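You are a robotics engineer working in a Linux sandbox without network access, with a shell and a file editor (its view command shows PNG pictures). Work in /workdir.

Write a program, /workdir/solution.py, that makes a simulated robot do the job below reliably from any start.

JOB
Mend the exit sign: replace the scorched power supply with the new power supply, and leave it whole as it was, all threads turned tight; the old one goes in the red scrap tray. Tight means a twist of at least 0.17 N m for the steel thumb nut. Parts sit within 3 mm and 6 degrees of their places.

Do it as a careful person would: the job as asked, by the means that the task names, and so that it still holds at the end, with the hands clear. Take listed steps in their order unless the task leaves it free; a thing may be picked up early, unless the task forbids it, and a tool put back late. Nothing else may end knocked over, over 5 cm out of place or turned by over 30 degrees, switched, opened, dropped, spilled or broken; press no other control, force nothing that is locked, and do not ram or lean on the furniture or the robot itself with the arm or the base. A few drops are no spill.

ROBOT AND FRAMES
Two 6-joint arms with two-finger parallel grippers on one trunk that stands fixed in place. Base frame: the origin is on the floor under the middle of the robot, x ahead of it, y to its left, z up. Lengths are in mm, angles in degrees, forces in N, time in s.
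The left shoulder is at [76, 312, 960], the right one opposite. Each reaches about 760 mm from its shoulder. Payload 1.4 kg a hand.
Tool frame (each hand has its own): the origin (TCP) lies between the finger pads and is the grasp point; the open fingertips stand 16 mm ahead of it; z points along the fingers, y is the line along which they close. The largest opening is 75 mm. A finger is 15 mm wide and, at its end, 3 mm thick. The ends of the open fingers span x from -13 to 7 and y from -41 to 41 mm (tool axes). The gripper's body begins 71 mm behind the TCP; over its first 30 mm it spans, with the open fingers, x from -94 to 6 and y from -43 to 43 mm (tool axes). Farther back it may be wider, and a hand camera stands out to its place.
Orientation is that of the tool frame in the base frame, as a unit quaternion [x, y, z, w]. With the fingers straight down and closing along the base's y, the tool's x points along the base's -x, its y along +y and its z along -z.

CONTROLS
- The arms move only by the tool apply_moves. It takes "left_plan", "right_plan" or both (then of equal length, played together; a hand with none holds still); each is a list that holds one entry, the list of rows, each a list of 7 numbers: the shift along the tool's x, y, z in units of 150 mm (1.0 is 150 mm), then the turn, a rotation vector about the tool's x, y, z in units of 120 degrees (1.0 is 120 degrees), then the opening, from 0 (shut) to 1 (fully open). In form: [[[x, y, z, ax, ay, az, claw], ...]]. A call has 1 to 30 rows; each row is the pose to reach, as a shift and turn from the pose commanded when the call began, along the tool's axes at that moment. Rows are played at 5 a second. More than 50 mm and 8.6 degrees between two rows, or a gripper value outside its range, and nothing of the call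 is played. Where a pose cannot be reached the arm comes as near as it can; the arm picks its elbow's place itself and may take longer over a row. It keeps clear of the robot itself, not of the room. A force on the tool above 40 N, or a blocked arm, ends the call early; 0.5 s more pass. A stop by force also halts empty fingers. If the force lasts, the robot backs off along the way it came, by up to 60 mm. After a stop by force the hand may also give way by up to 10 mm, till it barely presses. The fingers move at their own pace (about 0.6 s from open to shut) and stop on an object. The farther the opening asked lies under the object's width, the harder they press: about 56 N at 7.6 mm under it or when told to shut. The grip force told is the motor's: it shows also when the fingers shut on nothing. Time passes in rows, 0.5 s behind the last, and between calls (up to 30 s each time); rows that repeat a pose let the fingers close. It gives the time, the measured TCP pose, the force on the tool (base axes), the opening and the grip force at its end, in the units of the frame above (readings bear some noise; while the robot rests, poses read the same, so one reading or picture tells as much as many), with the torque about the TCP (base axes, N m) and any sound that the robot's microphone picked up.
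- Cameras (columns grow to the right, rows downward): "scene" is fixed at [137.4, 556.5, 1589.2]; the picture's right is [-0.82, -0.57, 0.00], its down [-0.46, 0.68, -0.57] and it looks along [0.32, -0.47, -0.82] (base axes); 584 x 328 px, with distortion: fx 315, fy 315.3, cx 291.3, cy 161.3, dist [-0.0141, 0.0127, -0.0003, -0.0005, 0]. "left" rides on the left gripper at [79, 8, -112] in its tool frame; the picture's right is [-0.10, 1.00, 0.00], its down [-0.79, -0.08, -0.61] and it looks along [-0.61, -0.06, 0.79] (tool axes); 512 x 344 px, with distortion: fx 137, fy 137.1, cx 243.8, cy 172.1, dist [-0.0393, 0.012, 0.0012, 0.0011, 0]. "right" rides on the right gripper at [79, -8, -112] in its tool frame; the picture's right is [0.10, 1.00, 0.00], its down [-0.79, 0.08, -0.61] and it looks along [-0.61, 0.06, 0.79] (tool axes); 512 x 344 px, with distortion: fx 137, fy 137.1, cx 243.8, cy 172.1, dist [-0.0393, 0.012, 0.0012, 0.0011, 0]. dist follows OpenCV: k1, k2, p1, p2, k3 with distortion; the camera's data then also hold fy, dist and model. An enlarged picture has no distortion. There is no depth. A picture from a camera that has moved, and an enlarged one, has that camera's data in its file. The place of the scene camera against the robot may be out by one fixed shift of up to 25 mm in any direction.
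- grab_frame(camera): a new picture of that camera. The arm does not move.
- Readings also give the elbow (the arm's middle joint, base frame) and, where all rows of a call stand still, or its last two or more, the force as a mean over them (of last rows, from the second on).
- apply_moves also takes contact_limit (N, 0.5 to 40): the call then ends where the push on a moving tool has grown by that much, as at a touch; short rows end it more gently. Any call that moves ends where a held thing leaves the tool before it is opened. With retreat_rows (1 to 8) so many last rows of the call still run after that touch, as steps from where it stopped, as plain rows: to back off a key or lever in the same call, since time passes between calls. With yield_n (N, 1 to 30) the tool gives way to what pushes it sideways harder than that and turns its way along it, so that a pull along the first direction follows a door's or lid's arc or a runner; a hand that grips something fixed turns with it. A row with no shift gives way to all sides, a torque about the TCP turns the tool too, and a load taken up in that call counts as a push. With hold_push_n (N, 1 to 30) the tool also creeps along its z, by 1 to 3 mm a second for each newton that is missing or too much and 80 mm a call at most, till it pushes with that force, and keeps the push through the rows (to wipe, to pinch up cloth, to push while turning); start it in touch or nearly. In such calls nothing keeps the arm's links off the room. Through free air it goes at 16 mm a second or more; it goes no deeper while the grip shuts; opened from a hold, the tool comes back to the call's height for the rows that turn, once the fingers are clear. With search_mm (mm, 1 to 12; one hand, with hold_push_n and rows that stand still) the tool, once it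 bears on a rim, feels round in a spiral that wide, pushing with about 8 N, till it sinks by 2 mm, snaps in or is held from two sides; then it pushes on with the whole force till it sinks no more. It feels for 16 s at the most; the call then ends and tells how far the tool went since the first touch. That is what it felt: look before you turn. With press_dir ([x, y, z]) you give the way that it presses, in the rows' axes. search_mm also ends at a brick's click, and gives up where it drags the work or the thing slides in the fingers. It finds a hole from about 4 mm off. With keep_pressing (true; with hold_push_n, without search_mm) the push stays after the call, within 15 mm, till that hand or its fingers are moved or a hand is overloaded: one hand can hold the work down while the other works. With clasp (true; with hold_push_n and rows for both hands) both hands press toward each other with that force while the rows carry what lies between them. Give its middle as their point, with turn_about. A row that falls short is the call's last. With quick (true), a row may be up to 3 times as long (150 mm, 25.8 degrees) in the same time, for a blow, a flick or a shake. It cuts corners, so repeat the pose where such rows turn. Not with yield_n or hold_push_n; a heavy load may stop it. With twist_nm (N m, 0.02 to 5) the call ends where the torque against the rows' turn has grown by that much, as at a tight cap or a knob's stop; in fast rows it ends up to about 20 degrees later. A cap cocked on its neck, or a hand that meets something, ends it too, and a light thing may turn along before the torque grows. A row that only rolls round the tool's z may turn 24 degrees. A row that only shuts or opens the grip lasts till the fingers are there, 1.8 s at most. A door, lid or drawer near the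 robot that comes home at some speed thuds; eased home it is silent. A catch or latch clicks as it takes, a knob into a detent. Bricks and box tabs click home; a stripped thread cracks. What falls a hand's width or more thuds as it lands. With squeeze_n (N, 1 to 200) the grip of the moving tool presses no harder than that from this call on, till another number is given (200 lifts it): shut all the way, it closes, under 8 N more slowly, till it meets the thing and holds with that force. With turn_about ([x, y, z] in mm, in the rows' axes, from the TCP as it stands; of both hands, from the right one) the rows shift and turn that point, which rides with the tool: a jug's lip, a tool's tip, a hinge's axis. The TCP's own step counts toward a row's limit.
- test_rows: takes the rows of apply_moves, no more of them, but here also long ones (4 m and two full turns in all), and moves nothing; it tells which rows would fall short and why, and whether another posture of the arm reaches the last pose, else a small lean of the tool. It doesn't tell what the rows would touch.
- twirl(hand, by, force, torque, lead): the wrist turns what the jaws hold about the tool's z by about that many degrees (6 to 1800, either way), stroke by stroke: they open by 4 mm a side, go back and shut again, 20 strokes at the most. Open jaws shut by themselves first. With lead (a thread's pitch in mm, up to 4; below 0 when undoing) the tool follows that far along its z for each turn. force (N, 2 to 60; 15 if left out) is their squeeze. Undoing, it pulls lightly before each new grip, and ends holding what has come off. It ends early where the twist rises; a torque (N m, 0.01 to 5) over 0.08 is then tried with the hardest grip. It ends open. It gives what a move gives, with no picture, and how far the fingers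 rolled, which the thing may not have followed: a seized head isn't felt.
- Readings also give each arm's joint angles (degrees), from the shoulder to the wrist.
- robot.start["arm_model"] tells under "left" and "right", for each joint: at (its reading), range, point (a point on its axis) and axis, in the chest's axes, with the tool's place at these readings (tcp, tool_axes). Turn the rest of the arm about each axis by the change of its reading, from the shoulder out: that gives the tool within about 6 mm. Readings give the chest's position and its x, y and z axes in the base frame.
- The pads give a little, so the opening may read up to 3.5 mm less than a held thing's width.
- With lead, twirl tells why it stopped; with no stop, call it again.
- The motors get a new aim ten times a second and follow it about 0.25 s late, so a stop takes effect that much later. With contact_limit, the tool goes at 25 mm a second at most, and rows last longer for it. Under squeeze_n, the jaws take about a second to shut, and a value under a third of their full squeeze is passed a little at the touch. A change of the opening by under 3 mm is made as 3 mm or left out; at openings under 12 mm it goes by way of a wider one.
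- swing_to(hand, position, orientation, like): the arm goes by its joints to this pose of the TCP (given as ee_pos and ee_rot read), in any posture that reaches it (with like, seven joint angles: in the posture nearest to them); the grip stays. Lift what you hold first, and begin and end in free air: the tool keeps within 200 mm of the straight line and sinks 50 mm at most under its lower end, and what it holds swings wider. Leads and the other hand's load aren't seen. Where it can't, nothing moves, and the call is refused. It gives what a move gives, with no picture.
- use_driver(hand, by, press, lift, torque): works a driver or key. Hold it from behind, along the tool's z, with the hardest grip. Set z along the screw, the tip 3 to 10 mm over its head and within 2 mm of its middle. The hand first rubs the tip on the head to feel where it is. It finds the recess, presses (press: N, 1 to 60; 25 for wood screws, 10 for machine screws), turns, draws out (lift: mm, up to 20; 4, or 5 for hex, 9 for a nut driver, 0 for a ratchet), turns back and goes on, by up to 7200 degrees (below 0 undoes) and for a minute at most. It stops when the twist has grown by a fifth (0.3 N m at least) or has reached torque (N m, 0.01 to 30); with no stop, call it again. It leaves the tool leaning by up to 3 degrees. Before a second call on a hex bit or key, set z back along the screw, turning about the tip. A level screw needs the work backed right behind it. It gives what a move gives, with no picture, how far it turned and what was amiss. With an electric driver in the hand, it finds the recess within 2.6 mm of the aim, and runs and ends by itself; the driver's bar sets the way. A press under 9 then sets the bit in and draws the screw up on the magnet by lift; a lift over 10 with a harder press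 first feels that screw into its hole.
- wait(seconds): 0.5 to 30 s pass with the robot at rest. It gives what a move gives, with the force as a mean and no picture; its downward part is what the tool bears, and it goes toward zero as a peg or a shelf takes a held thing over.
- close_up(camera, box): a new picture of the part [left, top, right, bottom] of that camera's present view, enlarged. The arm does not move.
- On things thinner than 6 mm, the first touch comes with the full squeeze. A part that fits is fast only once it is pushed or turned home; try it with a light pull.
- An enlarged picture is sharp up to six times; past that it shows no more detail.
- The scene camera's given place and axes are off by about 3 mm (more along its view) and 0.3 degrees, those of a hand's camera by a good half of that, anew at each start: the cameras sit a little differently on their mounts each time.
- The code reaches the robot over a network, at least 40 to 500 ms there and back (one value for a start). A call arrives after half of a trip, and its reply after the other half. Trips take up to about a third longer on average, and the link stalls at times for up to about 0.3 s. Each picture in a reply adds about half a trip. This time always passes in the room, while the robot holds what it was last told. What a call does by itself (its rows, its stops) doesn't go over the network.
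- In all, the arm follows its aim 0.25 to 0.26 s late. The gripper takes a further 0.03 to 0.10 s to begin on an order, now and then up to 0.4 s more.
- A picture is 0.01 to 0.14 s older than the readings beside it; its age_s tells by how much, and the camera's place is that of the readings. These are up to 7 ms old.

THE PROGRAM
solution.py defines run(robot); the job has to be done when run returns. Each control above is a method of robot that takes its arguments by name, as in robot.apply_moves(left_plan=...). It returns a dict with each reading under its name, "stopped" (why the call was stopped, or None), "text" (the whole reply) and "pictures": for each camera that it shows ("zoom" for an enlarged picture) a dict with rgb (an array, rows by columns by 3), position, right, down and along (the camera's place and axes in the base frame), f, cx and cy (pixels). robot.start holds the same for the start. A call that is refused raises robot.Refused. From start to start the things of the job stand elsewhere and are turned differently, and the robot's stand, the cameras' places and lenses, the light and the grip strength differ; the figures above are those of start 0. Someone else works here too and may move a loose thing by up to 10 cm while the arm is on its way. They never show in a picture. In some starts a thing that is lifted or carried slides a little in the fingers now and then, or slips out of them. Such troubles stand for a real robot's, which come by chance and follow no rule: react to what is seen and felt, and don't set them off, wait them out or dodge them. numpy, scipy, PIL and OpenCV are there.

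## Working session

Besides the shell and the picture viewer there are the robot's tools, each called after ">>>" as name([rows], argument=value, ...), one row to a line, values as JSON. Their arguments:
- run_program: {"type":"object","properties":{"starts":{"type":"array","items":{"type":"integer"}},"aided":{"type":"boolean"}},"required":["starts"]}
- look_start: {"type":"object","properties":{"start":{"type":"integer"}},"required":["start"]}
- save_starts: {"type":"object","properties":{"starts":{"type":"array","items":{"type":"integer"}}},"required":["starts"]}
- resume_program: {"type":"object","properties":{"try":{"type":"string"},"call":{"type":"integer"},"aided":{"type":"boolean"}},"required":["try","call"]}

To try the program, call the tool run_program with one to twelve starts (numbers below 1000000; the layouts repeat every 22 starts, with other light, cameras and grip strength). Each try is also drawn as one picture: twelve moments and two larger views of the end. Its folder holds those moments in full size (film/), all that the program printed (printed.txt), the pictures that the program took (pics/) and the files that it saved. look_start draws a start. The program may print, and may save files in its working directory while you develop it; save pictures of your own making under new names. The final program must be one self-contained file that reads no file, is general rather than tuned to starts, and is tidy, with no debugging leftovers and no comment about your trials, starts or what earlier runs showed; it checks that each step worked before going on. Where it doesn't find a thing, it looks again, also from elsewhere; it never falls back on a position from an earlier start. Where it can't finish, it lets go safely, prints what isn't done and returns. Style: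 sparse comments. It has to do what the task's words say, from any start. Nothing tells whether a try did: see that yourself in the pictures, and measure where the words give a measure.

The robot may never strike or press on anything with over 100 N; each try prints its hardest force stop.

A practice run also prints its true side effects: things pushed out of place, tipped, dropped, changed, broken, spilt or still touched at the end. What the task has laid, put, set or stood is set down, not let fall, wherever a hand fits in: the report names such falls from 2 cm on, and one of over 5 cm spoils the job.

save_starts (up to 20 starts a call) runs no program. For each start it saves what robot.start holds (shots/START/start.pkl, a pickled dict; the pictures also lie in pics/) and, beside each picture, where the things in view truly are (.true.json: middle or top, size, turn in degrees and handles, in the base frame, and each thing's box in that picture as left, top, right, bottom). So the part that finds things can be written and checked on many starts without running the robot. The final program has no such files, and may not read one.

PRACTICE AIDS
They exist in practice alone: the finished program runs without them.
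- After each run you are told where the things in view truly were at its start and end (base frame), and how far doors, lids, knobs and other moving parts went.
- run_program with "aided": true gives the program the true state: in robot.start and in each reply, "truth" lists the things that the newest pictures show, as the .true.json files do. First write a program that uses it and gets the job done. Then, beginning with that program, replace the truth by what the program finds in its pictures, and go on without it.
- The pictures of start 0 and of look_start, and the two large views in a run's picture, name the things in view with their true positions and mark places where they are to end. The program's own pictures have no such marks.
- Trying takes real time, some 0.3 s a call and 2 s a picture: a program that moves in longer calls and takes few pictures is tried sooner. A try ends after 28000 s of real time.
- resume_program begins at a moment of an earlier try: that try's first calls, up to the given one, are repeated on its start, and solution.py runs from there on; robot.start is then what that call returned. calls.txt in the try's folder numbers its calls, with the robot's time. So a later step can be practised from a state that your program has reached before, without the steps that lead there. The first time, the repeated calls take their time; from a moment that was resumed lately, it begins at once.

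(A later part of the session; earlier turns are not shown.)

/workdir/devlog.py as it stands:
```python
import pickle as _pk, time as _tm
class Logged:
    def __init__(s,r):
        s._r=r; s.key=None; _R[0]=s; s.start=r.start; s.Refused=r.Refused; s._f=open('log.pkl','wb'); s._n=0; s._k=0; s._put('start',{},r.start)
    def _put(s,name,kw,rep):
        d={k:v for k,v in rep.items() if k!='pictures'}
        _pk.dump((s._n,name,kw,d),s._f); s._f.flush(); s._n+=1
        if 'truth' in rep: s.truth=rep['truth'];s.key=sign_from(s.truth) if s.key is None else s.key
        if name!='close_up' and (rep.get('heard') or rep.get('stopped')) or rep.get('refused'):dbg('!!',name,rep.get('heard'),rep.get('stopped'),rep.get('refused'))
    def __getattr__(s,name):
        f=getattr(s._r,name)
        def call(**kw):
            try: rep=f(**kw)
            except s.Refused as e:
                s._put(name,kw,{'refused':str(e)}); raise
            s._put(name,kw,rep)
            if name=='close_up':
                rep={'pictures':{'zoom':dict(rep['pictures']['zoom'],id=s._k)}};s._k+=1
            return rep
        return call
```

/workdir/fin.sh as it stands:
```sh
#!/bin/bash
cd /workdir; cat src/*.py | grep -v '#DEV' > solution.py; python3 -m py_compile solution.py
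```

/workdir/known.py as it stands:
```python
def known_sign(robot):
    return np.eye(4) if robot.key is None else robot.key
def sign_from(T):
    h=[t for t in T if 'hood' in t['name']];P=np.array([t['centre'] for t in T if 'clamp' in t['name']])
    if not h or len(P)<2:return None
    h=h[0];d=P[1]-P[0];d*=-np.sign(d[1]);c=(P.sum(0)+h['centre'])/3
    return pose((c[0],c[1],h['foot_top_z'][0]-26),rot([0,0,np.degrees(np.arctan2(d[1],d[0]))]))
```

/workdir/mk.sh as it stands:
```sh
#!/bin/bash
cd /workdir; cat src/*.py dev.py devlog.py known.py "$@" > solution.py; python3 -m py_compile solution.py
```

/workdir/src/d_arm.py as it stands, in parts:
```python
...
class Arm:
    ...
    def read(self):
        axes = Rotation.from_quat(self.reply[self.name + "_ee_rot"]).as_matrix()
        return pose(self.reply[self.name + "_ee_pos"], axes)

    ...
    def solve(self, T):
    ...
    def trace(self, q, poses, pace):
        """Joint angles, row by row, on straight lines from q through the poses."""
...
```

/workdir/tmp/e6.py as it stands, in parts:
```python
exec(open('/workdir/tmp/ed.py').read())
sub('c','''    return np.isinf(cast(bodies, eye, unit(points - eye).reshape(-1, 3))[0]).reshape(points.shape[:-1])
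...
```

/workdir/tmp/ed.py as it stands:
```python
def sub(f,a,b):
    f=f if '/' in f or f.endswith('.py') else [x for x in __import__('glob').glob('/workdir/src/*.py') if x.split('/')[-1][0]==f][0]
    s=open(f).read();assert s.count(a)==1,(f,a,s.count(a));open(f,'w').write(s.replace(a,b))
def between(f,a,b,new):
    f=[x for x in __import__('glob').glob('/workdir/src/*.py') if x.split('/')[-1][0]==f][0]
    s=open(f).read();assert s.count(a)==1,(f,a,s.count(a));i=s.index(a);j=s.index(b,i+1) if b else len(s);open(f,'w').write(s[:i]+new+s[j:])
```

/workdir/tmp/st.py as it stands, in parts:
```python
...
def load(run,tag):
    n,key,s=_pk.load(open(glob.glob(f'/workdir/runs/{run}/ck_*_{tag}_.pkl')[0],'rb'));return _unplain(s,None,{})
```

```bash
cd /workdir && cat src/f_plan.py; cat tmp/dbgroute.py; ls runs | tail -5
```

```text
# ---------------------------------------------------------------- planning

PITCHES = (5, 12, 20, 25, 30, 35, 40)
RIGHTING_PITCHES = (-30, -26, 5, 20, 30, 38, 42)
LEANS = (0, -7, 7, -14, 14, -21, 21, -28, 28)
REGRASP_COST = 8.0
STROKE_STEP = 7
BACK_OFF = shift(z=-70)


def headroom(points, heights):
    return (points[..., 2] - heights[cells(points)]).min(-1)


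class Planner(Bench):
    """Chooses hands, grips, places on the bench and ways between them."""

    def __init__(self, robot):
        super().__init__(robot)
        self.reserved, self.failed_holds = [], []

    def spots(self, part):
        """Free places on the bench for a part, and what speaks against each."""
        kept = [body for owner, body in self.reserved if owner is not part]
        bare = self.bare | (widen(relief([part], below=5), 9) > 0)
        room = depth_into(bare & (np.maximum(self.heights([part]), relief(kept, below=55)) == 0))
        middles = FLOOR[::4, ::4][room[::4, ::4] > part.width / 2 + 6]
        top, places, costs = part.points[part.points[:, 2] > part.height - 2], [], []
        for yaw in range(0, 360, 30 if part.round else 15):
            clear = room[cells(middles[:, None] + apply(turn(z=yaw), top))].min(1)
            places += [pose(middle) @ turn(z=yaw) for middle in middles[clear > 7]]
            costs += list((np.maximum(26 - clear, 0) ** 2 / 60 + norm(middles - part.home[:3, 3]) / 60)[clear > 7])
        return np.reshape(places, (-1, 4, 4)), np.array(costs)

    def spots_in_tray(self, part):
        walls = widen(relief([self.tray]), 9)
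        places = [level(self.tray.T) @ shift(x, y, TRAY_FLOOR) @ turn(z=yaw)
                  for x in (-24, -12, 0, 12, 24) for y in (-40, -20, 0, 20, 40) for yaw in range(0, 360, 15)]
        places = np.array([T for T in places if headroom(apply(T, part.points), walls) > -3])
        return places, norm(places[:, :2, 3] - self.tray.T[:2, 3]) / 15

    def spots_to_right(self, part):
        """Poses just over the bench in which a tipped part is turned back so far that it settles on its next face."""
        places, costs = self.spots(part)
        back = turn(*-np.clip(part.lie[:2], (-60, -68), (60, 68))) @ shift(z=-part.height / 2)
        return places @ shift(z=(10 if part.lie[0] else 3) - apply(back, part.points)[:, 2].min()) @ back, 2 * costs

    def crowding(self, part, but=()):
        """A function that tells how near an arm's hand at a pose, open for the part, comes to other things."""
        heights = self.heights([part, *but])
        near = widen(heights, (part.opening - part.width) / 8)
        far = (3, widen(heights, 9)), (3, widen(self.berth, 15)), (20, self.berth), (12, widen(self.clutter, 6))
        points = gripper_points(part.opening)
        margin = np.r_[np.clip(-points[:, 2] / 5, 0, 10), np.full(len(WRIST_MOTOR), 10)][:, None] * (0, 0, 1)

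        def cost(arm, tool):
            at = arm.hull(tool, points)
            if headroom(at - margin / 3, near) < 0:
                return np.inf
            return sum(toll for toll, widened in far if headroom(at - margin, widened) < 0)
        return cost

    def plan(self, part, goals, but=()):
        """The cheapest way to one of the goals, as legs (arm, grasp, place), with a rest on the bench if need be."""
        for slack in (22, 8):
            part.opening = min(round(part.width) + slack, 75)
            cost, legs = self.cheapest(part, *goals, np.zeros((0, 4, 4)), np.zeros(0), but)
            if cost > REGRASP_COST + 2:
                cost, legs = self.cheapest(part, *goals, *self.spots(part), but)
            if legs:
                dbg("plan", part.name, cost, slack, [(a.name, g[:3, 3].round(), round(180 - tilt_of(g)), p[:2, 3].round(), round(yaw_of(p)), round(bearing(-(p @ g)[:, 1]))) for a, g, p in legs])  #DEV
                return legs
        self.reserved = []
        raise Trouble(f"there is no way to move the {part.name}")

    def cheapest(self, part, goals, goal_costs, spots, spot_costs, but):
        def effort(arm, tools):
            to_sign = -tools[:, :2, 3] / np.maximum(norm(tools[:, :2, 3]), 100)[:, None]
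            strain = arm.strain(tools) + arm.strain(shift(z=max(part.rim - part.home[2, 3], 30) + 12) @ tools)
            averted = norm(to_sign) + (to_sign * unit(tools[:, :2, 0])).sum(1)
            return strain / 2 + 2 * averted + np.maximum(arm.overreach(tools) - 80, 0) / 40

        places, crowding = np.concatenate([[part.T], goals, spots]), self.crowding(part, but)
        holds, table = [], []
        yaws, pitches = range(0, 360, 30) if part.round else (-90, 90), RIGHTING_PITCHES if part.tipped else PITCHES
        for arm, yaw, pitch, (k, along) in itertools.product(self.arms, yaws, pitches, enumerate(part.grip_places)):
            # A part may be picked with the hand leaning sideways, but is not seated from such a grip.
            grasps = np.array([turn(z=yaw) @ hand((0, -along, part.grip_height), 0, pitch, lean) for lean in LEANS])
            picks = effort(arm, part.T @ grasps) + np.abs(LEANS) * (3 if part.is_home() else 1.5)
            picks += [crowding(arm, tool) if np.isfinite(pick) else 0 for pick, tool in zip(picks, part.T @ grasps)]
            for lean in {0, picks.argmin()}:
                grasp = grasps[lean]
                from_failed = np.array([norm(gap(failed, grasp)) for one, failed in self.failed_holds if one is arm])
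                awkward = (pitch - 20) ** 2 / 150 + k / 2 + abs(LEANS[lean]) + 5 * np.exp(-from_failed / 40).sum()
                holds.append((arm, grasp))
                table.append(effort(arm, places @ grasp) + awkward)
                if lean and any(part.over_home(goal) for goal in goals[:1]):
                    table[-1][1:1 + len(goals)] = np.inf
        table, checked = np.array(table), set()
        if part.arm:
            holds.append((part.arm, inv(part.place)))
            table = np.vstack([table, effort(part.arm, places @ inv(part.place))])
            table[:-1, 0], table[-1, 0] = np.inf, 0
            checked.add((len(holds) - 1, 0))
        while True:
            leave, arrive = table[:, 0], table[:, 1:1 + len(goals)] + goal_costs
            finish = arrive.min(1, initial=np.inf)
            first, second = (table[:, 1 + len(goals):] + end[:, None] for end in (leave, finish))
            direct, relay = leave + finish, first.min(0) + second.min(0) + spot_costs + REGRASP_COST
            cost, last, legs = relay.min(initial=direct.min()), direct.argmin(), []
            if np.isinf(cost):
                return cost, legs
            if cost < direct.min():
                spot = relay.argmin()
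                last, legs = second[:, spot].argmin(), [(first[:, spot].argmin(), 1 + len(goals) + spot)]
            legs.append((last, 1 + arrive[last].argmin()))
            unchecked = {(legs[0][0], 0), (last, legs[0][1]), *legs} - checked
            if not unchecked:
                return cost, [(*holds[hold], places[place]) for hold, place in legs]
            for hold, place in unchecked:
                table[hold, place] += crowding(holds[hold][0], places[place] @ holds[hold][1])
            checked |= unchecked

    def reserve(self, part, legs):
        """Keeps the room free that these legs will need."""
        start = part.T
        for _, grasp, place in legs:
            hands = [Body(gripper_solids(part.opening), T @ grasp) for T in (start, place)]
            self.reserved += [(part, body) for body in (Body(part.solids, place), *hands)]
            start = place

    def meeting(self, part):
        """A pose in the air for a tipped part that one hand holds, and a grasp on its top for the other hand."""
        def effort(arm, tools):
            return arm.strain(tools) + arm.strain(tools @ BACK_OFF) + np.maximum(arm.overreach(tools), 0) / 20

        giver, taker, held = part.arm, self.other(part.arm), inv(part.place)
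        crowding, heights = self.crowding(part), widen(self.heights(), 24)
        middles = np.array([shift(x, y, z) for x in range(-300, 101, 80) for y in (-120, -60) for z in (140, 210)])
        turns = np.array([turn(z=yaw) @ turn(y=slope) @ turn(roll) for yaw in range(0, 360, 18)
                          for slope in range(-72, 73, 18) for roll in range(-126, 127, 18)])
        places = (middles[:, None] @ turns).reshape(-1, 4, 4)
        places = places[np.isfinite(giver.strain(places @ held))]
        pads = -20 * np.sign(held[0, 3]), 0, part.upright_grip[0]
        grasps = [lying(part.shape, part.lie) @ hand(pads, yaw, pitch) for yaw in (-90, 90) for pitch in (5, 20, 28)]
        costs = effort(giver, places @ held) + [effort(taker, places @ grasp) for grasp in grasps]
        costs += (places[:, 2, 3] - places[:, 1, 3]) / 60
        for hold, k in zip(*np.unravel_index(costs.argsort(None)[:np.isfinite(costs).sum()], costs.shape)):
            hands = (giver, places[k] @ held), (taker, places[k] @ grasps[hold])
            crowded = any(crowding(arm, T) for arm, tool in hands for T in (tool, tool @ BACK_OFF))
            if not crowded and headroom(apply(places[k], part.points), heights) > 20:
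                dbg("meeting", costs[hold, k], places[k][:3, 3], places[k][:3, 0], [arm.posture(tool).round() for arm, tool in hands])  #DEV
                return places[k], grasps[hold]
        raise Trouble(f"there is no way to right the {part.name}")

    def stroke(self, nut):
        """The arm, the pitch and the yaws of the hand that give the longest easy stroke on a nut."""
        crowding, yaws = self.crowding(nut), np.arange(-140, 141, STROKE_STEP)
        point, best = apply(nut.home, (0, 0, nut.grip_height)), (np.inf,)
        for arm, pitch in itertools.product(self.arms, PITCHES):
            tools = np.array([hand(point, yaw, pitch) for yaw in yaws])
            costs = np.maximum(arm.strain(tools), arm.strain(shift(z=30) @ tools))
            costs += [crowding(arm, tool) for tool in tools]
            costs += (pitch - 20) ** 2 / 300 + np.abs(yaws - 45 * np.sign(point[0])) / 100 - 8
            for a, b in itertools.combinations(range(len(yaws) + 1), 2):
                if 5 < b - a <= 22 and costs[a:b].sum() < best[0]:
                    best = costs[a:b].sum(), arm, pitch, yaws[a:b]
        if np.isinf(best[0]):
            raise Trouble("no hand can turn the thumb nut")
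        dbg("stroke", best[0], best[1].name, best[2], best[3][[0, -1]])  #DEV
        return best[1:]

    def route(self, arm, goal):
        """Joint angles up, across and down to a pose: as low as clears everything, round by the front if need be."""
        def clear(tools, close):
            return all(arm.leeway(T) > -close / 10 and headroom(arm.hull(T, points), maps[close]) > 9 for T in tools)

        # Height maps with ever less margin, by what it costs to pass that close.
        wide = widen(self.heights(), 12)
        maps = {0: np.maximum(wide, widen(self.berth, 33)), 100: np.maximum(wide, widen(self.berth, 15)), 200: wide,
                400: np.maximum(np.minimum(wide, STUD_TOP + 3), self.clutter)}
        loads = [apply(part.place, part.points) for part in self.held(arm)]
        points = np.vstack([gripper_points(round(max(arm.width, arm.opening))), *loads])
        ends, rises = [arm.forward(arm.q)[0], goal], np.arange(0, 300, 8)
        _, front, low = np.minimum(*ends)[:3, 3]
        within_reach = [max(rises * np.isfinite(arm.strain([shift(z=rise) for rise in rises] @ T))) for T in ends]
        # Each way: its cost, how far back and how high it runs, how far it may rise over its ends, how close it passes.
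        ways = [(rise + detour + slant + close, front + aside, low + rise, lifts, close)
                for rise in rises for close in maps for detour, aside in ((0, np.inf), (60, 0), (80, -50), (100, -100))
                for slant, lifts in ((0, [300, 300]), (20, within_reach), (30, [24, 24]))]
        for _, y, z, lifts, close in sorted(ways):
            over = [shift(z=np.clip(z - T[2, 3], 0, lift)) @ T for T, lift in zip(ends, lifts)]
            stops = [over[0], *[shift(0, y - T[1, 3], max(z - T[2, 3], 0)) @ T for T in ends if T[1, 3] > y], over[1]]
            if not clear(stops, close):
                continue
            with contextlib.suppress(Trouble):
                across = [arm.solve(stops[0]) if stops[0][2, 3] > ends[0][2, 3] else arm.q]
                for A, B in zip(stops, stops[1:]):
                    count = 2 * int(norm(gap(A, B) * (1, 1, 1, 3, 3, 3)) / 22) + 3
                    across += list(np.linspace(across[-1], arm.solve(B), count)[1:])
                if clear((arm.forward(q)[0] for q in across), close):
                    dbg("route", y, z, lifts, close)  #DEV
                    return arm.trace(arm.q, over[:1], 12) + across[::2] + arm.trace(across[-1], [goal], 12)
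        raise Trouble(f"the {arm.name} hand's way is blocked")
s=open('kin.py').read()
s=s.replace("RETRIES=2","""RETRIES=2
_r=Planner.route
def route(s,arm,goal):
    try:return _r(s,arm,goal)
    except Trouble:
        print('BLOCKED',arm.name,[p.name for p in s.held(arm)],'from',as_vector(arm.tool)[:3],arm.q.round(),'to',goal[:3,3],arm.posture(goal).round(),arm.limits.T.round())
        P=np.vstack([gripper_points(75)]+[apply(p.place,p.points) for p in s.held(arm)]);m=np.maximum(np.minimum(widen(s.heights(),12),STUD_TOP+3),s.clutter)
        for T0 in(arm.tool,goal):
          for z in(0,24,60,100):
            T=shift(z=z)@T0;H=arm.hull(T,P);h=H[:,2]-m[cells(H)];i=h.argmin();print('  ',z,h[i].round(),H[i].round(),apply(inv(T),H[i]).round(),arm.strain(T).round(),arm.posture(T).round())
        raise SystemExit
Planner.route=route""")
exec(s)
051_start136
051_start141
052_start128
053_start125
054_start125
```

```bash
cd /workdir && cat src/e_bench.py
```

```text
# ---------------------------------------------------------------- the bench and what lies on it

CELL = 3.0
FLOOR = np.stack(np.meshgrid(np.arange(-540, 541, CELL), np.arange(-330, 241, CELL), 0.0, indexing="ij"), -1)[:, :, 0]
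FLOOR_POINTS = FLOOR[20:-20:20, 20::20].reshape(-1, 3)
BOARD_POINTS = Body(BOARD[:1]).cloud(20)
WALL = [box(-5000, 5000, -5000, 5000, 900, 910, WHITE, traced=False)]
Guess = collections.namedtuple("Guess", "merit share lie T")
Guess = collections.namedtuple("Guess", "merit share lie T id", defaults=[0])  #DEV


def cells(points):
    index = np.round((points[..., :2] - FLOOR[0, 0, :2]) / CELL).astype(int)
    return tuple(np.clip(index[..., k], 0, FLOOR.shape[k] - 1) for k in (0, 1))


def relief(bodies, below=np.inf):
    """A height map of the bodies, or of their solids that reach below a height."""
    heights = np.zeros(FLOOR.shape[:2], np.float32)
    solids = [apply(body.T, solid.corners) for body in bodies for solid in body.solids]
    for corners in sorted(solids, key=lambda corners: corners[:, 2].max()):
        if corners[:, 2].min() < below:
            outline = cv2.convexHull(np.column_stack(cells(corners)[::-1]).astype(np.int32))
            cv2.fillConvexPoly(heights, outline, float(corners[:, 2].max()))
    return heights


def widen(heights, by):
    size = 2 * int(round(by / CELL)) + 1
    return cv2.dilate(heights, cv2.getStructuringElement(cv2.MORPH_ELLIPSE, (size, size)))


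def closed(mask):
    return cv2.morphologyEx(np.uint8(mask), cv2.MORPH_CLOSE, np.ones((3, 3)))


def depth_into(mask):
    return CELL * cv2.distanceTransform(mask.astype(np.uint8), cv2.DIST_L2, 5)


def guess_heights(mask):
    """Unknown things count as the taller the wider they are, and broad ones behind the sign as rising to the back."""
    depth = depth_into(mask)
    broad = mask & (widen(depth, 24) > 12) & (FLOOR[..., 1] > 66) & (np.abs(FLOOR[..., 0]) < 345)
    behind = CELL * np.cumsum(np.maximum.accumulate(broad, axis=1), axis=1, dtype=np.float32)
    return np.clip(np.maximum(np.minimum(5 * (depth - CELL), 60 + 2 * depth), 3 * widen(behind, 9)), 0, 310)


def blobs(mask, least=6):
    """The pixels of each connected patch, the largest first."""
    _, labels, stats, _ = cv2.connectedComponentsWithStats(mask.astype(np.uint8))
    return [np.argwhere(labels == k)[:, ::-1] for k in 1 + np.argsort(-stats[1:, 4])[:30] if stats[k, 4] >= least]


def rectangle(points):
    """Middle, sides (the longer first) and yaw of the smallest level rectangle round the points."""
    middle, sides, yaw = cv2.minAreaRect(points[:, :2].astype(np.float32))
    return np.r_[middle, points[0, 2]], np.sort(sides)[::-1], yaw + 90 * (sides[0] < sides[1])


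class Bench:
    """Keeps track of the sign, the loose parts and the free room, by the hands' cameras."""

    def __init__(self, robot):
        self.arms = [Arm(robot, "left"), Arm(robot, "right")]
        ends = {"left": shift(-STUD_X, 0, DECK), "right": shift(STUD_X, 0, DECK) @ turn(z=180)}
        self.nuts = [Part(f"{side} thumb nut", NUT, end @ shift(z=CLAMP_HEIGHT), STEEL, 11.0, (0,), STUD_TOP, 0.4)
                     for side, end in ends.items()]
        self.clamps = [Part(f"{side} end clamp", CLAMP, end, BLACK, 30.0, (0, 6), STUD_TOP, 1.0)
                       for side, end in ends.items()]
        self.hood = Part("hood", HOOD, shift(z=DECK), GREEN, 24.0, (10, 30, 50), RIB_TOP, 2.0)
        self.old = Part("scorched supply", SCORCHED, shift(z=POCKET), BROWN, 16.5, (0, 10, 20), DECK)
        self.new = Part("new supply", SUPPLY, shift(z=POCKET), BLUE, 16.5, (0, 10, 20), DECK, 1.5)
        self.tray = Part("scrap tray", TRAY, np.eye(4), RED)
        self.parts = [self.hood, *self.clamps, *self.nuts, self.old, self.tray, self.new]
        self.tray.found = self.new.found = False
        self.bare, self.taken = np.zeros((2,) + FLOOR.shape[:2], bool)
        self.clutter, self.berth = np.zeros((2,) + FLOOR.shape[:2], np.float32)

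    def resting(self, but=()):
        return [part for part in self.parts if part.found and not part.arm and part not in but]

    def held(self, arm):
        return [part for part in self.parts if part.arm is arm]

    def hands(self):
        return [body for arm in self.arms for body in (arm.gripper(), *self.held(arm))]

    def around(self, part):
        bench = BENCH[:1] if part and (part.T[1, 3] > 50 or not part.found) else BENCH
        return [Body(bench), Body(BOARD)] + [body for body in self.resting() + self.hands() if body is not part]

    def heights(self, but=()):
        return np.maximum(relief([Body(BOARD)] + self.resting(but)), self.clutter)

    def other(self, arm):
        return self.arms[arm is self.arms[0]]

    def calibrate(self, arm):
        """Finds how the camera sits on the hand from the outline of the open fingers."""
        picture = arm.picture(apply(arm.tool, [(0, 0, -5)]))
        fit = Fit([picture], [arm.gripper()], arm.tool, (2, 2, 2, 0.15, 0.15, 0.15), 5, [Body(WALL, picture.T)])
        if fit.share > 0.5:
            arm.mount = inv(fit.D @ arm.tool) @ picture.T
        snap(fit, "fingers")  #DEV

    def find_sign(self, arm):
        """Looks for the green hood, and from the sign's edges finds where the arm stands."""
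        arm.set_base(np.eye(4))
        wide = arm.picture()
        eye = wide.T[:3, 3]
        tint = wide.features - np.median(wide.features, (0, 1))
        green = closed((tint[..., 1] < -0.4) & (tint[..., 2] < 0.25))
        sign = [Body(BOARD), self.hood, *self.clamps, *self.nuts]
        for pixels in blobs(green, 25)[:4]:
            middle, sides, yaw = rectangle(wide.on_level(pixels, eye[2] - 250))
            way = (middle - eye) * 235 / sides[0]
            yaw = -90 + wrap(yaw + 90, 180)
            if not 120 < -way[2] < 600:
                continue
            guesses = [pose(eye + scale * way) @ turn(z=yaw) @ shift(z=-50)
                       for scale in (1, 0.94, 1.06, 0.88, 1.12, 1.2)]
            picture = arm.picture(apply(guesses[0], BOARD_POINTS * 1.15 + (0, 0, 40)))
            for guess in guesses:
                fit = Fit([picture], [body.moved(guess) for body in sign], guess, (30, 30, 30, 3, 3, 10), 30,
                          [arm.gripper()], [Body(BENCH, guess)])
                snap(fit, "find")  #DEV
                if fit.share > 0.7 and fit.count > 80:
                    seen = inv(fit.D @ guess) @ arm.tool
                    arm.set_base(level(pose(seen[:3, 3], seen[:3, :3] @ arm.tool[:3, :3].T)) @ pose(-arm.tool[:3, 3]))
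                    arm.learn(seen, np.diag([4, 4, 4, 0.1, 0.1, 0.1]))
                    return self.look(arm).sure
        return False

    def look(self, arm, *points):
        """A picture of the sign and the points. It is sure if the sign in it has told where the hand truly is."""
        arm.correction = np.eye(4)
        picture = arm.picture(np.vstack([BOARD_POINTS, *points]))
        own = [arm.gripper(), *self.held(arm)]
        marks = [Body(BOARD)] + [part for part in (self.hood, self.old) if part.is_home()]
        rest = [Body(BENCH)] + self.resting(marks) + [self.other(arm).gripper(), *self.held(self.other(arm))]
        spread = arm.spread()
        within = 2 * norm(spread[:3]) + norm(spread[3:]) * norm(arm.tool[:3, 3]) / 40
        fit = best_fit([picture], marks, pose(arm.tool[:3, 3]), [(spread * k, within * k) for k in (1, 3)], own, rest)
        picture.sure = fit.share > 0.62 and fit.count > 25
        snap(fit, "look", arm.name, spread, gap(arm.tool, inv(fit.D) @ arm.tool))  #DEV
        if picture.sure:
            seen = inv(fit.D) @ arm.tool
            arm.learn(seen, fit.covariance)
            arm.correction = inv(arm.tool) @ seen
            picture.T = seen @ arm.mount
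        return picture

    def measure(self, part, pictures, *ranges):
        """Corrects a part's pose by its edges; False where the pictures don't show it there."""
        fit = best_fit(pictures, [part], part.arm.tool @ shift(z=10) if part.arm else part.T, ranges, self.around(part))
        snap(fit, part.name, gap(part.T, fit.D @ part.T))  #DEV
        if fit.share < (0.38 if part.shape is NUT and not part.arm else 0.52) or fit.count < 10:
            return False
        part.T = fit.D @ part.T
        return True

    def tint(self, picture):
        """The picture's colours, with its brightness and colour cast taken out."""
        spots = FLOOR[30:-30:3, 52:-66:3].reshape(-1, 3)
        spots = spots[picture.shows(spots) & unhidden(spots, picture, self.around(None)[1:])]
        if not len(spots):
            raise Trouble("the bench is not in view")
        return picture.features + LOOK[TABLE] - np.median(sample(picture.features, picture.project(spots)), 0)

    def patches(self, part, picture):
        """Unexplained patches of a part's colour: how unlike the part each is, and its pose on what lies under it."""
        size, eye = np.sort(np.ptp(part.points[:, :2], axis=0))[::-1], picture.T[:3, 3]
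        rays = picture.rays(np.indices(picture.size).T)
        depth, surface = (a.reshape(rays.shape[:2]) for a in cast(self.around(part), eye, rays.reshape(-1, 3)))
        tint = self.tint(picture)
        own, known = (norm((tint - LOOK[material]) / SPREAD[material]) for material in (part.material, surface // 2))
        alike = norm((LOOK - LOOK[part.material]) / (SPREAD + SPREAD[part.material])) < 0.9
        match = (own < np.minimum(known, 2.8)) & (cv2.dilate(np.uint8(alike[surface // 2]), np.ones((3, 3))) == 0)
        ground = relief([Body(BOARD), *self.resting()])
        for pixels in blobs(cv2.morphologyEx(closed(match), cv2.MORPH_OPEN, np.ones((2, 2)))):
            # It lies on what is seen behind it, or on something higher that the line of sight passes over.
            behind = max(np.median((eye[2] + depth * rays[..., 2])[pixels[:, 1], pixels[:, 0]]), 0)
            for under in (behind, *np.unique(ground[ground > behind + 20])):
                middle, sides, yaw = rectangle(picture.on_level(pixels, under + part.height * 0.6))
                if abs(middle[0]) < 560 and under < STUD_TOP - 1 and under in (behind, ground[cells(middle)]):
                    odd, far = norm(np.log(sides / (size + part.height / 2))), norm(middle - [part.T[:3, 3], eye]).sum()
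                    yield odd + far / 800 + self.clutter[cells(middle)] / 200, shift(*middle[:2], under) @ turn(z=yaw)

    def identify(self, part, place, arms):
        """The best guess of how and where a part lies near a place."""
        around, frame = self.around(part), apply(place, part.points * 1.6)
        pictures, guesses = [arms[0].picture(frame)], []
        ground = -widen(-relief([Body(BOARD), *self.resting()]), 3)

        def landed(lie, T):
            """The pose at which the part, moved along the line of sight, comes down on something."""
            sight = pictures[0].T[:3, 3] - T[:3, 3]
            steps = np.arange(20, -20, -0.5)[:, None] * sight / sight[2]
            touches = headroom(Body(laid(part.shape, lie), T).corners() + steps[:, None], ground) < 0.3
            return T if norm(T[:2, 3] - part.home[:2, 3]) < 5 or not touches[-1] else pose(steps[touches.argmax()]) @ T

        def consider(lie, T, spread=(15, 15, 2.5, 0.3, 0.3, 20)):
            body = Body(laid(part.shape, lie), T)
            fits = [Fit([picture], [body], T, spread, spread[0] + 4, around) for picture in pictures]
            share, count, sought = np.transpose([(fit.share, fit.count, fit.sought) for fit in fits])
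            T = landed(lie, fits[0].D @ T)
            under = relief([Body(body.solids, T)]) > 0
            propped = np.any((ground > 0)[under] | ~self.bare[under])
            doubt = 0.03 * (lie != UPRIGHT) + (0.08 if propped else 0.4) * (tilt_of(T) > 1.5)
            merit = np.average(share, weights=sought) + 0.15 * np.log1p(count.sum()) - doubt
            guesses.append(Guess(merit, share[0] * (count[0] > 12), lie, T))
            guesses[-1] = guesses[-1]._replace(id=fits[0].id)  #DEV

        def best(count):
            kinds = {}
            for guess in sorted(guesses, key=lambda guess: -guess.merit):
                kinds.setdefault((guess.lie, round(yaw_of(guess.T) / 20)), guess)
            return list(kinds.values())[:count]

        for lie in [UPRIGHT] + LIES.get(part.material, []):
            ends = Body(laid(part.shape, lie)).corners()[:, 0]
            for yaw in range(0, 30 if part.shape is NUT and lie[1] % 180 == 0 else 360, 30):
                consider(lie, place @ turn(z=yaw) @ shift(-(ends.min() + ends.max()) / 2))
            if lie == UPRIGHT and best(1)[0].share > 0.87:
                return best(1)[0]
        # The place may be that of one end only, and the part may lean on something.
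        for guess, by in itertools.product(best(4), (-0.4, -0.2, 0.2, 0.4)):
            consider(guess.lie, guess.T @ shift(by * part.length))
        for guess, yaw in itertools.product(best(4), (90, 180, 270)):
            consider(guess.lie, guess.T @ turn(z=yaw))
        for guess, yaw, by in itertools.product(best(2), (0, 180), (-0.14, -0.07, 0, 0.07, 0.14)):
            consider(UPRIGHT, guess.T @ turn(z=yaw) @ shift(by * part.length), (8, 5, 2.5, 0.3, 0.3, 5))
        for guess, tilt in itertools.product(best(4), ((0, 0), (20, 0), (-20, 0), (0, 20), (0, -20))):
            leaning = guess.T @ shift(z=part.height / 2 + 4) @ turn(*tilt) @ shift(z=-part.height / 2)
            consider(guess.lie, leaning, (8, 8, 4, 10, 10, 15))
        pictures += [arm.picture(frame) for arm in arms[1:]]
        finalists, guesses = best(8), []
        for guess in finalists:
            consider(guess.lie, guess.T, (2.5, 2.5, 2.5, 0.1, 0.1, 2))
        dbg("rivals", [(round(float(g.merit), 2), g.lie, round(yaw_of(g.T))) for g in best(3)])  #DEV
        return best(1)[0]

    def find_on_stud(self, nut, arms):
        seat = shift(z=THREAD / 2) @ nut.home
        pictures = [arm.picture(apply(seat, nut.points * 1.6)) for arm in arms]
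        fit = best_fit(pictures, [Body(NUT, seat)], seat, [((0.7, 0.7, 3, 1, 1, 0.1), 4, shift(z=z)) for z in (3, -3)],
                       self.around(nut))
        snap(fit, "on stud", gap(nut.home, fit.D @ seat))  #DEV
        if fit.share > 0.58 and fit.count > 12:
            nut.T, nut.found = fit.D @ seat, True
        return nut.found

    def find(self, part, views):
        """Looks for a part from close up: at the likeliest patches, and where it was last. True if it is found."""
        arms = [arm for arm, _ in views]
        if part.solids is NUT and self.find_on_stud(part, arms):
            return True
        patches = [(odd, arm, place) for arm, wide in views for odd, place in self.patches(part, wide)]
        leads, guesses = [patch[1:] for patch in sorted(patches, key=lambda patch: patch[0])[:7]], []
        leads[2:2] = [(arm, part.home if part.over_home(part.T) else level(part.T)) for arm in arms]
        for arm, place in leads:
            guess = self.identify(part, place, [arm] + [other for other in arms if other is not arm])
            dbg("find", part.name, [(round(float(guess.share), 2), guess.lie, guess.id, as_vector(guess.T).round())], tru(part))  #DEV
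            share = guess.share - 0.04 * sum(norm(guess.T[:3, 3] - point) < 20 for point in part.missed_at)
            if share > 0.66:
                guesses.append((share + guess.merit, guess, arm))
            if share > 0.8 and guess.merit > 1.1:
                break
        if guesses:
            _, guess, arm = max(guesses, key=lambda entry: entry[0])
            part.lay(guess.lie)
            part.T, part.found = guess.T, True
            self.read_label(part, arm.picture(apply(part.T, part.points)))
        return part.found

    def read_label(self, part, picture):
        """Turns a part's frame so that the print on its top reads along x; True if it had to."""
        if part.tipped or part.material not in DARK_MARKS:
            return False
        marks = np.array([apply(part.T @ turn(z=yaw), DARK_MARKS[part.material]) for yaw in (0, 180)])
        steep = unit(picture.T[:3, 3] - marks)[..., 2] > 0.3
        seen = (steep & picture.shows(marks) & unhidden(marks, picture, self.around(part))).all(0)
        dark, light = (np.log(sample(picture.rgb, picture.project(marks))[..., 0] + 6) * seen).mean(1)
        dbg("label", dark, light)  #DEV
        if dark > light + 0.02:
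            part.T = part.T @ turn(z=180)
        return dark > light + 0.02

    def chart(self, pictures):
        """Updates the map of the bench: where it is bare, and where other things stand."""
        bare, taken = np.zeros((2,) + FLOOR.shape[:2], bool)
        for picture in pictures:
            in_view = picture.shows(FLOOR) & unhidden(FLOOR, picture, self.around(None)[1:])
            plain = norm((sample(self.tint(picture), picture.project(FLOOR)) - LOOK[TABLE]) / SPREAD[TABLE]) < 2.6
            bare |= in_view & plain
            taken |= (depth_into(in_view) > 10) & ~plain
        self.taken = (self.taken | taken) & ~bare
        self.bare = cv2.medianBlur(np.uint8((self.bare | bare) & ~self.taken), 3) > 0
        behind_front = np.cumsum(depth_into(self.bare) > 15, axis=1) > 0
        known = widen(relief(self.resting()), 6) > 0
        unknown = ~self.bare & ~known & behind_front
        self.clutter = guess_heights(self.taken & unknown)
        # The berth to keep where there is room allows for a foot that the sign hides.
        foot = (FLOOR[..., 1] > 70) & (np.abs(FLOOR[..., 0]) < 200) & (widen(np.uint8(self.taken), 42) > 0)
        self.berth = guess_heights((self.taken | foot) & unknown)
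        # Walls may stand where the bench ends, at the right and at the back.
        walls = np.percentile(FLOOR[self.bare][:, :2], 99.5, axis=0)
        self.clutter[(FLOOR[..., :2] > walls - 6).any(-1)] = 1000
        for arm in self.arms:
            arm.walls = walls
```

```bash
cd /workdir && ls runs/054_start125; cat runs/054_start125/printed.txt | tail -20 | cut -c1-250; tail -5 runs/054_start125/calls.txt | cut -c1-250; cat ex10.py; cat runs/054_start125/dbg.txt | head -20 | cut -c1-250
```

```text
calls.txt
dbg.txt
film
film.png
fits.pkl
log.pkl
pics
printed.txt
solution.py
    n.found=False;J.nuts[0].found=False;J.recover();J.attempt(J.put_in,n);J.attempt(J.screw_down,n)
                                        ~~~~~~~~~^^
  File "solution.py", line 1460, in recover
    self.survey()
    ~~~~~~~~~~~^^
  File "solution.py", line 1429, in survey
    self.withdraw_all(free)
    ~~~~~~~~~~~~~~~~~^^^^^^
  File "solution.py", line 1392, in withdraw_all
    self.withdraw(arm)
    ~~~~~~~~~~~~~^^^^^
  File "solution.py", line 1388, in withdraw
    self.travel(arm, arm.forward(q)[0])
    ~~~~~~~~~~~^^^^^^^^^^^^^^^^^^^^^^^^
  File "solution.py", line 1405, in travel
    arm.follow(self.route(arm, goal))
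               ~~~~~~~~~~^^^^^^^^^^^
  File "solution.py", line 1355, in route
    raise Trouble(f"the {arm.name} hand's way is blocked")
<run_path>.Trouble: the right hand's way is blocked
257 770.7 s apply_moves
258 770.8 s close_up
259 772.1 s wait
260 773.2 s wait
261 774.1 s swing_to
def run(robot):
    robot=Logged(robot);J=restore(robot);J.chart([]);J.failed_holds=[]
    for p in J.parts:p.missed_at=[]
    n=J.nuts[1]
    if J.step==2:
        n.T=shift(z=14)@n.home;n.found=False;J.recover();J.attempt(J.take_off,n)
    else:
        n.found=False;J.nuts[0].found=False;J.recover();J.attempt(J.put_in,n);J.attempt(J.screw_down,n)
    print('done')
[261] route inf 119.13 [300, 300] 0
[261] route inf 119.13 [np.int64(0), np.int64(80)] 0
[261] route inf 127.13 [np.int64(0), np.int64(80)] 0
[261] route inf 119.13 [24, 24] 0
[261] route inf 135.13 [np.int64(0), np.int64(80)] 0
[261] route inf 143.13 [np.int64(0), np.int64(80)] 0
[261] route inf 151.13 [np.int64(0), np.int64(80)] 0
[261] route -218.88 119.13 [300, 300] 0
[261] route inf 159.13 [np.int64(0), np.int64(80)] 0
[261] route inf 167.13 [np.int64(0), np.int64(80)] 0
[261] route inf 175.13 [np.int64(0), np.int64(80)] 0
[261] route -268.88 119.13 [300, 300] 0
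[261] route -218.88 119.13 [np.int64(0), np.int64(80)] 0
[261] route inf 183.13 [np.int64(0), np.int64(80)] 0
[261] route -218.88 127.13 [np.int64(0), np.int64(80)] 0
[261] route -218.88 119.13 [24, 24] 0
[261] route inf 191.13 [np.int64(0), np.int64(80)] 0
[261] route -218.88 135.13 [np.int64(0), np.int64(80)] 0
[261] route -268.88 119.13 [np.int64(0), np.int64(80)] 0
[261] route inf 119.13 [300, 300] 100
```

```bash
cd /workdir && ./mk.sh ex6.py; cat ex6.py
```

```text
def run(robot):
    robot=Logged(robot);t=_tm.process_time()
    if 'CKPT' in globals():J=restore(robot)
    else:J=Job(robot);J.step=0
    try:
        for name,*f in J.steps()[J.step:]:
            J.attempt(*f);J.step+=1;ckpt(f's{J.step}_',J);dbg('DONE',name,'cpu',_tm.process_time()-t,'time',max(a.reply['time'] for a in J.arms))
        print('done')
    except Trouble as e:print(name,e);dbg('FAILED',name,e);J.give_up()
    except Exception as e:print('CRASH',repr(e)[:80]);dbg('FAILED',__import__('traceback').format_exc())
```

```bash
cd /workdir && cat tmp/q1.py; python3 tmp/q1.py 054_start125 0 10 right; python3 tmp/q1.py 051_start125 250 262 right; python3 - <<'E'
import pickle
s=pickle.load(open('shots/0/start.pkl','rb'))
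print(s['arm_model']['right']['range'], s['arm_model']['right']['at'])
E
```

```text
import pickle,sys,numpy as np
np.set_printoptions(precision=1,suppress=True,linewidth=200)
f=open(f'/workdir/runs/{sys.argv[1]}/log.pkl','rb');a=sys.argv[4]
while True:
    try:n,name,kw,r=pickle.load(f)
    except EOFError:break
    if int(sys.argv[2])<=n<=int(sys.argv[3]) and name!='close_up':
        print(n,name,[ (k,len(v[0])) for k,v in kw.items() if 'plan' in k],r.get('time'),(r.get('stopped') or '')[:30],r[a+'_ee_pos'],r[a+'_joint angles'],r[a+'_contact_force'],r[a+'_width'])
0 start [] 770.8  [381.7, 154.3, 862.8] [51.5, 70.9, 0.0, 20.2, 72.3, 68.3, -47.1] [-1.0, -1.1, 0.2] 64.2
250 apply_moves [('right_plan', 5)] 757.1  [343.3, -99.7, 787.6] [30.2, 22.9, 0.0, 125.6, 13.3, 69.8, -41.2] [-0.4, 0.6, -2.1] 41.4
251 apply_moves [('right_plan', 18)] 761.5  [520.9, -54.8, 866.2] [24.4, 58.2, 0.0, 43.6, 67.8, 65.3, -63.9] [-4.0, -1.2, -1.5] 41.4
253 apply_moves [('right_plan', 3)] 764.0  [520.7, -56.4, 858.9] [24.2, 58.4, 0.0, 45.0, 66.6, 65.3, -63.7] [-2.1, -0.6, -0.3] 41.4
254 apply_moves [('right_plan', 8)] 766.2  [521.6, -55.2, 845.2] [24.2, 59.7, 0.0, 45.6, 65.0, 64.9, -63.7] [1.4, 1.0, -0.3] 41.4
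256 apply_moves [('right_plan', 14)] 770.8  [520.6, -52.4, 800.1] [24.5, 61.0, 0.0, 53.4, 55.6, 65.1, -63.9] [5.0, 2.1, 5.7] 41.4
257 apply_moves [('right_plan', 10)] 773.6  [521.4, -53.7, 855.0] [24.4, 58.7, 0.0, 45.4, 65.8, 65.1, -64.3] [-0.3, 0.2, -1.5] 63.5
259 apply_moves [('right_plan', 13)] 794.4  [600.1, -130.7, 797.3] [10.7, 63.9, 0.0, 52.1, 45.4, 53.6, -69.2] [0.2, 0.1, 0.7] 46.0
262 wait [] 796.7  [600.1, -130.7, 797.3] [10.7, 63.9, 0.0, 52.1, 45.4, 53.6, -69.2] [0.5, 0.8, 1.5] 46.0
[[-148.0, 173.0], [-88.0, 118.0], [0.0, 0.0], [2.0, 175.0], [-88.0, 88.0], [2.0, 178.0], [-118.0, 118.0]] [43.6, 15.97, 0.0, 83.63, 80.27, 89.54, 43.45]
```

```bash
cd /workdir && python3 - <<'E'
exec(open('tmp/ed.py').read())
sub('f',"""                across = [arm.solve(stops[0]) if stops[0][2, 3] > ends[0][2, 3] else arm.q]
""","""                up = over[:1] if over[0][2, 3] > ends[0][2, 3] else []
                across = [arm.solve(up[0]) if up else arm.q]
""")
sub('f',"arm.trace(arm.q, over[:1], 12)","arm.trace(arm.q, up, 12)")
E
./fin.sh; python3 lint.py; ./mk.sh ex6.py; timeout 500 python3 kin.py 2 1 18 9 2>&1 | tail -5
```

```text
18 ok (21, ['reach', 'approach', 'travel'], 'scorched supply') {(300, 0): 41} [-167, -144] cpu 56 rows 2250 trunk 83 cost 35 legs 20 zmax 299 ['moved new supply [  34. -171.] 122 (0, 0, 0)', "Trouble('')"]
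9 ok (37, ['strokes', 'strokes', 'move'], 'left thumb nut') {(300, 0): 37} [-168, -167] cpu 40 rows 1978 trunk 94 cost 5 legs 16 zmax 292 ['moved right thumb nut [ 38. -85.] 98 (0, 0, 0)', "Trouble('')"]
```

>>> run_program(starts=[150,163])

```text
start 150: the program ran to its end; ended at 1284 s after 401 calls; force stops 0; side effects: none; picture: runs/055_start150/film.png
truly, at the start (base frame, mm): green sign hood middle [527.0, 93.0, 778.0], turned -88.0 degrees; black end clamp middle [522.0, 220.0, 781.0], turned -88.0 degrees; black end clamp middle [532.0, -35.0, 781.0], turned 92.0 degrees; new power supply middle [608.0, 331.0, 746.0], turned -102.0 degrees; steel thumb nut middle [522.0, 226.0, 809.0], turned -88.0 degrees; steel thumb nut middle [532.0, -41.0, 809.0], turned -88.0 degrees; scrap tray top [492.0, -184.0, 738.0], turned -78.0 degrees; blue plug lead middle [390.0, 520.0, 738.0]; red plug lead middle [386.0, 635.0, 738.0]; blue barrel plug middle [478.0, 490.0, 741.0], turned -88.0 degrees; blue barrel plug middle [475.0, 556.0, 741.0], turned -88.0 degrees; red scrap tray middle [492.0, -184.0, 749.0], turned -78.0 degrees; red barrel plug middle [474.0, 605.0, 741.0], turned -88.0 degrees; red barrel plug middle [471.0, 671.0, 741.0], turned -88.0 degrees; exit sign leaflet middle [671.0, 51.0, 884.0], turned -85.0 degrees
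truly, at the end (base frame, mm): green sign hood middle [527.0, 93.0, 778.0], turned -88.0 degrees; black end clamp middle [521.0, 221.0, 781.0], turned -88.0 degrees; black end clamp middle [531.0, -35.0, 781.0], turned 93.0 degrees; new power supply middle [527.0, 93.0, 768.0], turned -88.0 degrees; steel thumb nut middle [522.0, 226.0, 809.0], turned 142.0 degrees; steel thumb nut middle [532.0, -41.0, 809.0], turned -77.0 degrees; scorched power supply middle [490.0, -184.0, 750.0], turned 87.0 degrees; scrap tray top [492.0, -184.0, 738.0], turned -78.0 degrees; red scrap tray middle [492.0, -184.0, 749.0], turned -78.0 degrees; blue plug lead middle [390.0, 520.0, 738.0]; blue barrel plug middle [478.0, 490.0, 741.0], turned -88.0 degrees; exit sign leaflet middle [671.0, 51.0, 884.0], turned -85.0 degrees
done

start 163: the program ran to its end; ended at 1261 s after 392 calls; force stops 0; side effects: none; picture: runs/055_start163/film.png
truly, at the start (base frame, mm): green sign hood middle [479.0, -38.0, 787.0], turned -91.0 degrees; black end clamp middle [480.0, 90.0, 790.0], turned -91.0 degrees; black end clamp middle [478.0, -166.0, 790.0], turned 89.0 degrees; new power supply middle [557.0, 268.0, 755.0], turned -59.0 degrees; steel thumb nut middle [481.0, 96.0, 818.0], turned -91.0 degrees; steel thumb nut middle [478.0, -172.0, 818.0], turned -91.0 degrees; scrap tray top [425.0, -353.0, 747.0], turned -77.0 degrees; blue plug lead middle [364.0, 396.0, 746.0]; red plug lead middle [365.0, 511.0, 746.0]; blue barrel plug middle [451.0, 428.0, 750.0], turned -91.0 degrees; red barrel plug middle [451.0, 477.0, 750.0], turned -91.0 degrees; blue barrel plug middle [450.0, 362.0, 750.0], turned -91.0 degrees; red barrel plug middle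 [452.0, 543.0, 750.0], turned -91.0 degrees; red scrap tray middle [425.0, -353.0, 758.0], turned -77.0 degrees
truly, at the end (base frame, mm): green sign hood middle [479.0, -38.0, 787.0], turned -91.0 degrees; black end clamp middle [480.0, 91.0, 790.0], turned -91.0 degrees; black end clamp middle [477.0, -166.0, 790.0], turned 90.0 degrees; steel thumb nut middle [481.0, 96.0, 818.0], turned 159.0 degrees; steel thumb nut middle [478.0, -172.0, 818.0], turned -115.0 degrees; scorched power supply middle [423.0, -356.0, 759.0], turned -92.0 degrees; scrap tray top [425.0, -353.0, 747.0], turned -77.0 degrees; red scrap tray middle [425.0, -353.0, 758.0], turned -77.0 degrees; blue plug lead middle [364.0, 396.0, 746.0]; blue barrel plug middle [450.0, 362.0, 750.0], turned -91.0 degrees; exit sign leaflet middle [610.0, -141.0, 892.0], turned -87.0 degrees; blue barrel plug middle [451.0, 428.0, 750.0], turned -91.0 degrees; red barrel plug middle [451.0, 477.0, 750.0], turned -91.0 degrees; red plug lead middle [365.0, 511.0, 746.0]; red barrel plug middle [452.0, 543.0, 750.0], turned -91.0 degrees
done
```

View /workdir/runs/055_start163/film.png

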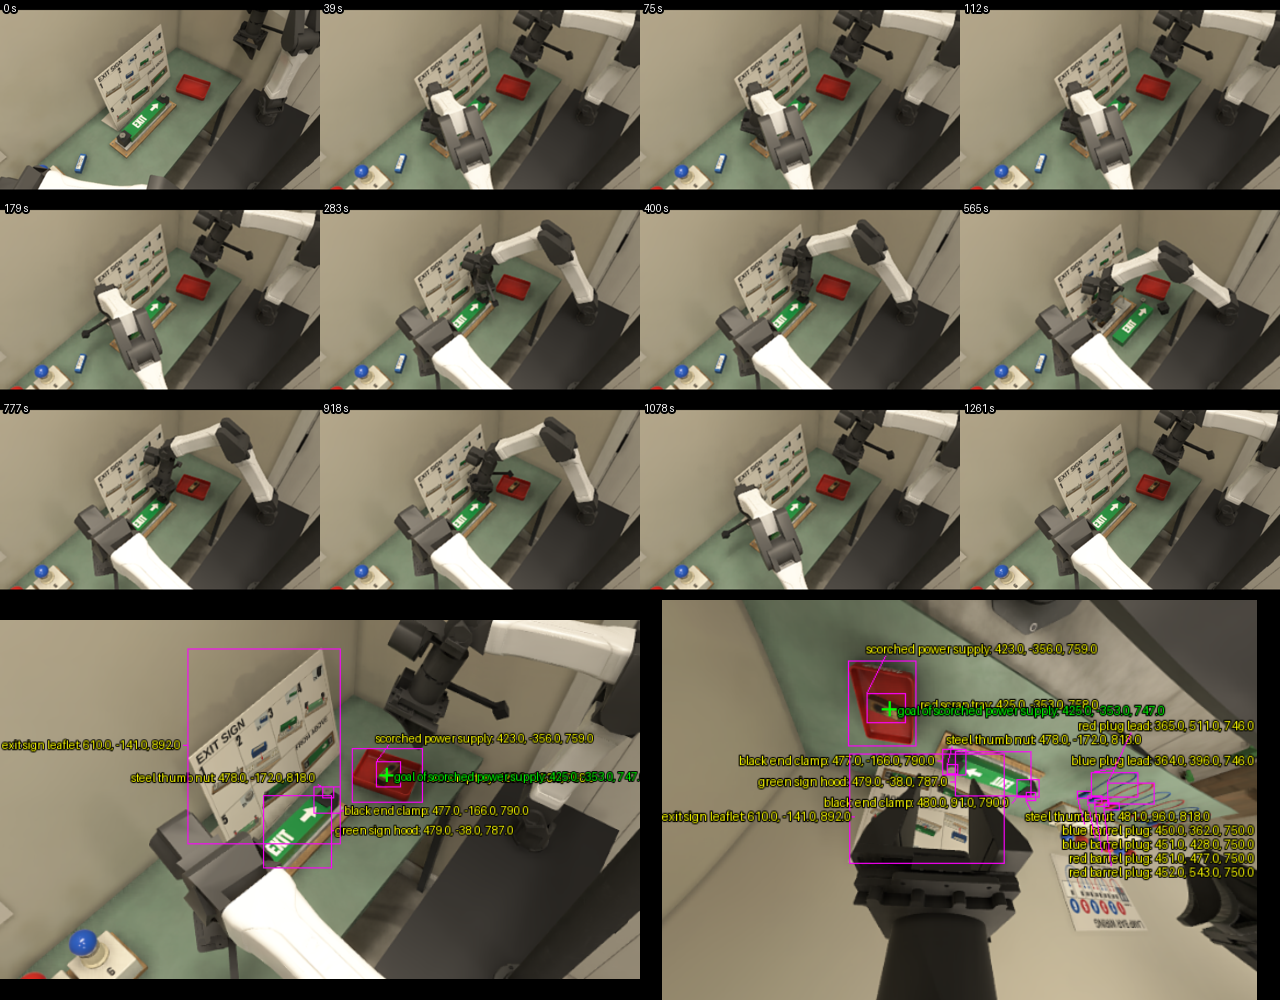

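```bash
cd /workdir && python3 sm.py 055 | sed 's/| label[^|]*//'; cp -r src old/src_0104i; ./fin.sh; python3 lint.py; cp solution.py old/solution_056_final.py
```

```text
055_start150 taps 2 1 1 1 2 3 | seat 0.4 1.1 0.8 0.6 6.2 6.6 | fin 0.9 0.8 1.1 0.5 0.9 | tight 0.38 0.42 | push 10 18 | badlooks 2 | low 222:nut0.61
    [149]pop; [196]snap
055_start163 taps 1 1 1 1 2 1 | seat 0.2 0.7 0.6 0.6 6.4 6.0 | fin 0.6 0.7 0.6 0.3 0.4 | tight 0.41 0.36 | push 10 18 0 18 | badlooks 0 | low
    [150]pop; [174]snap
```

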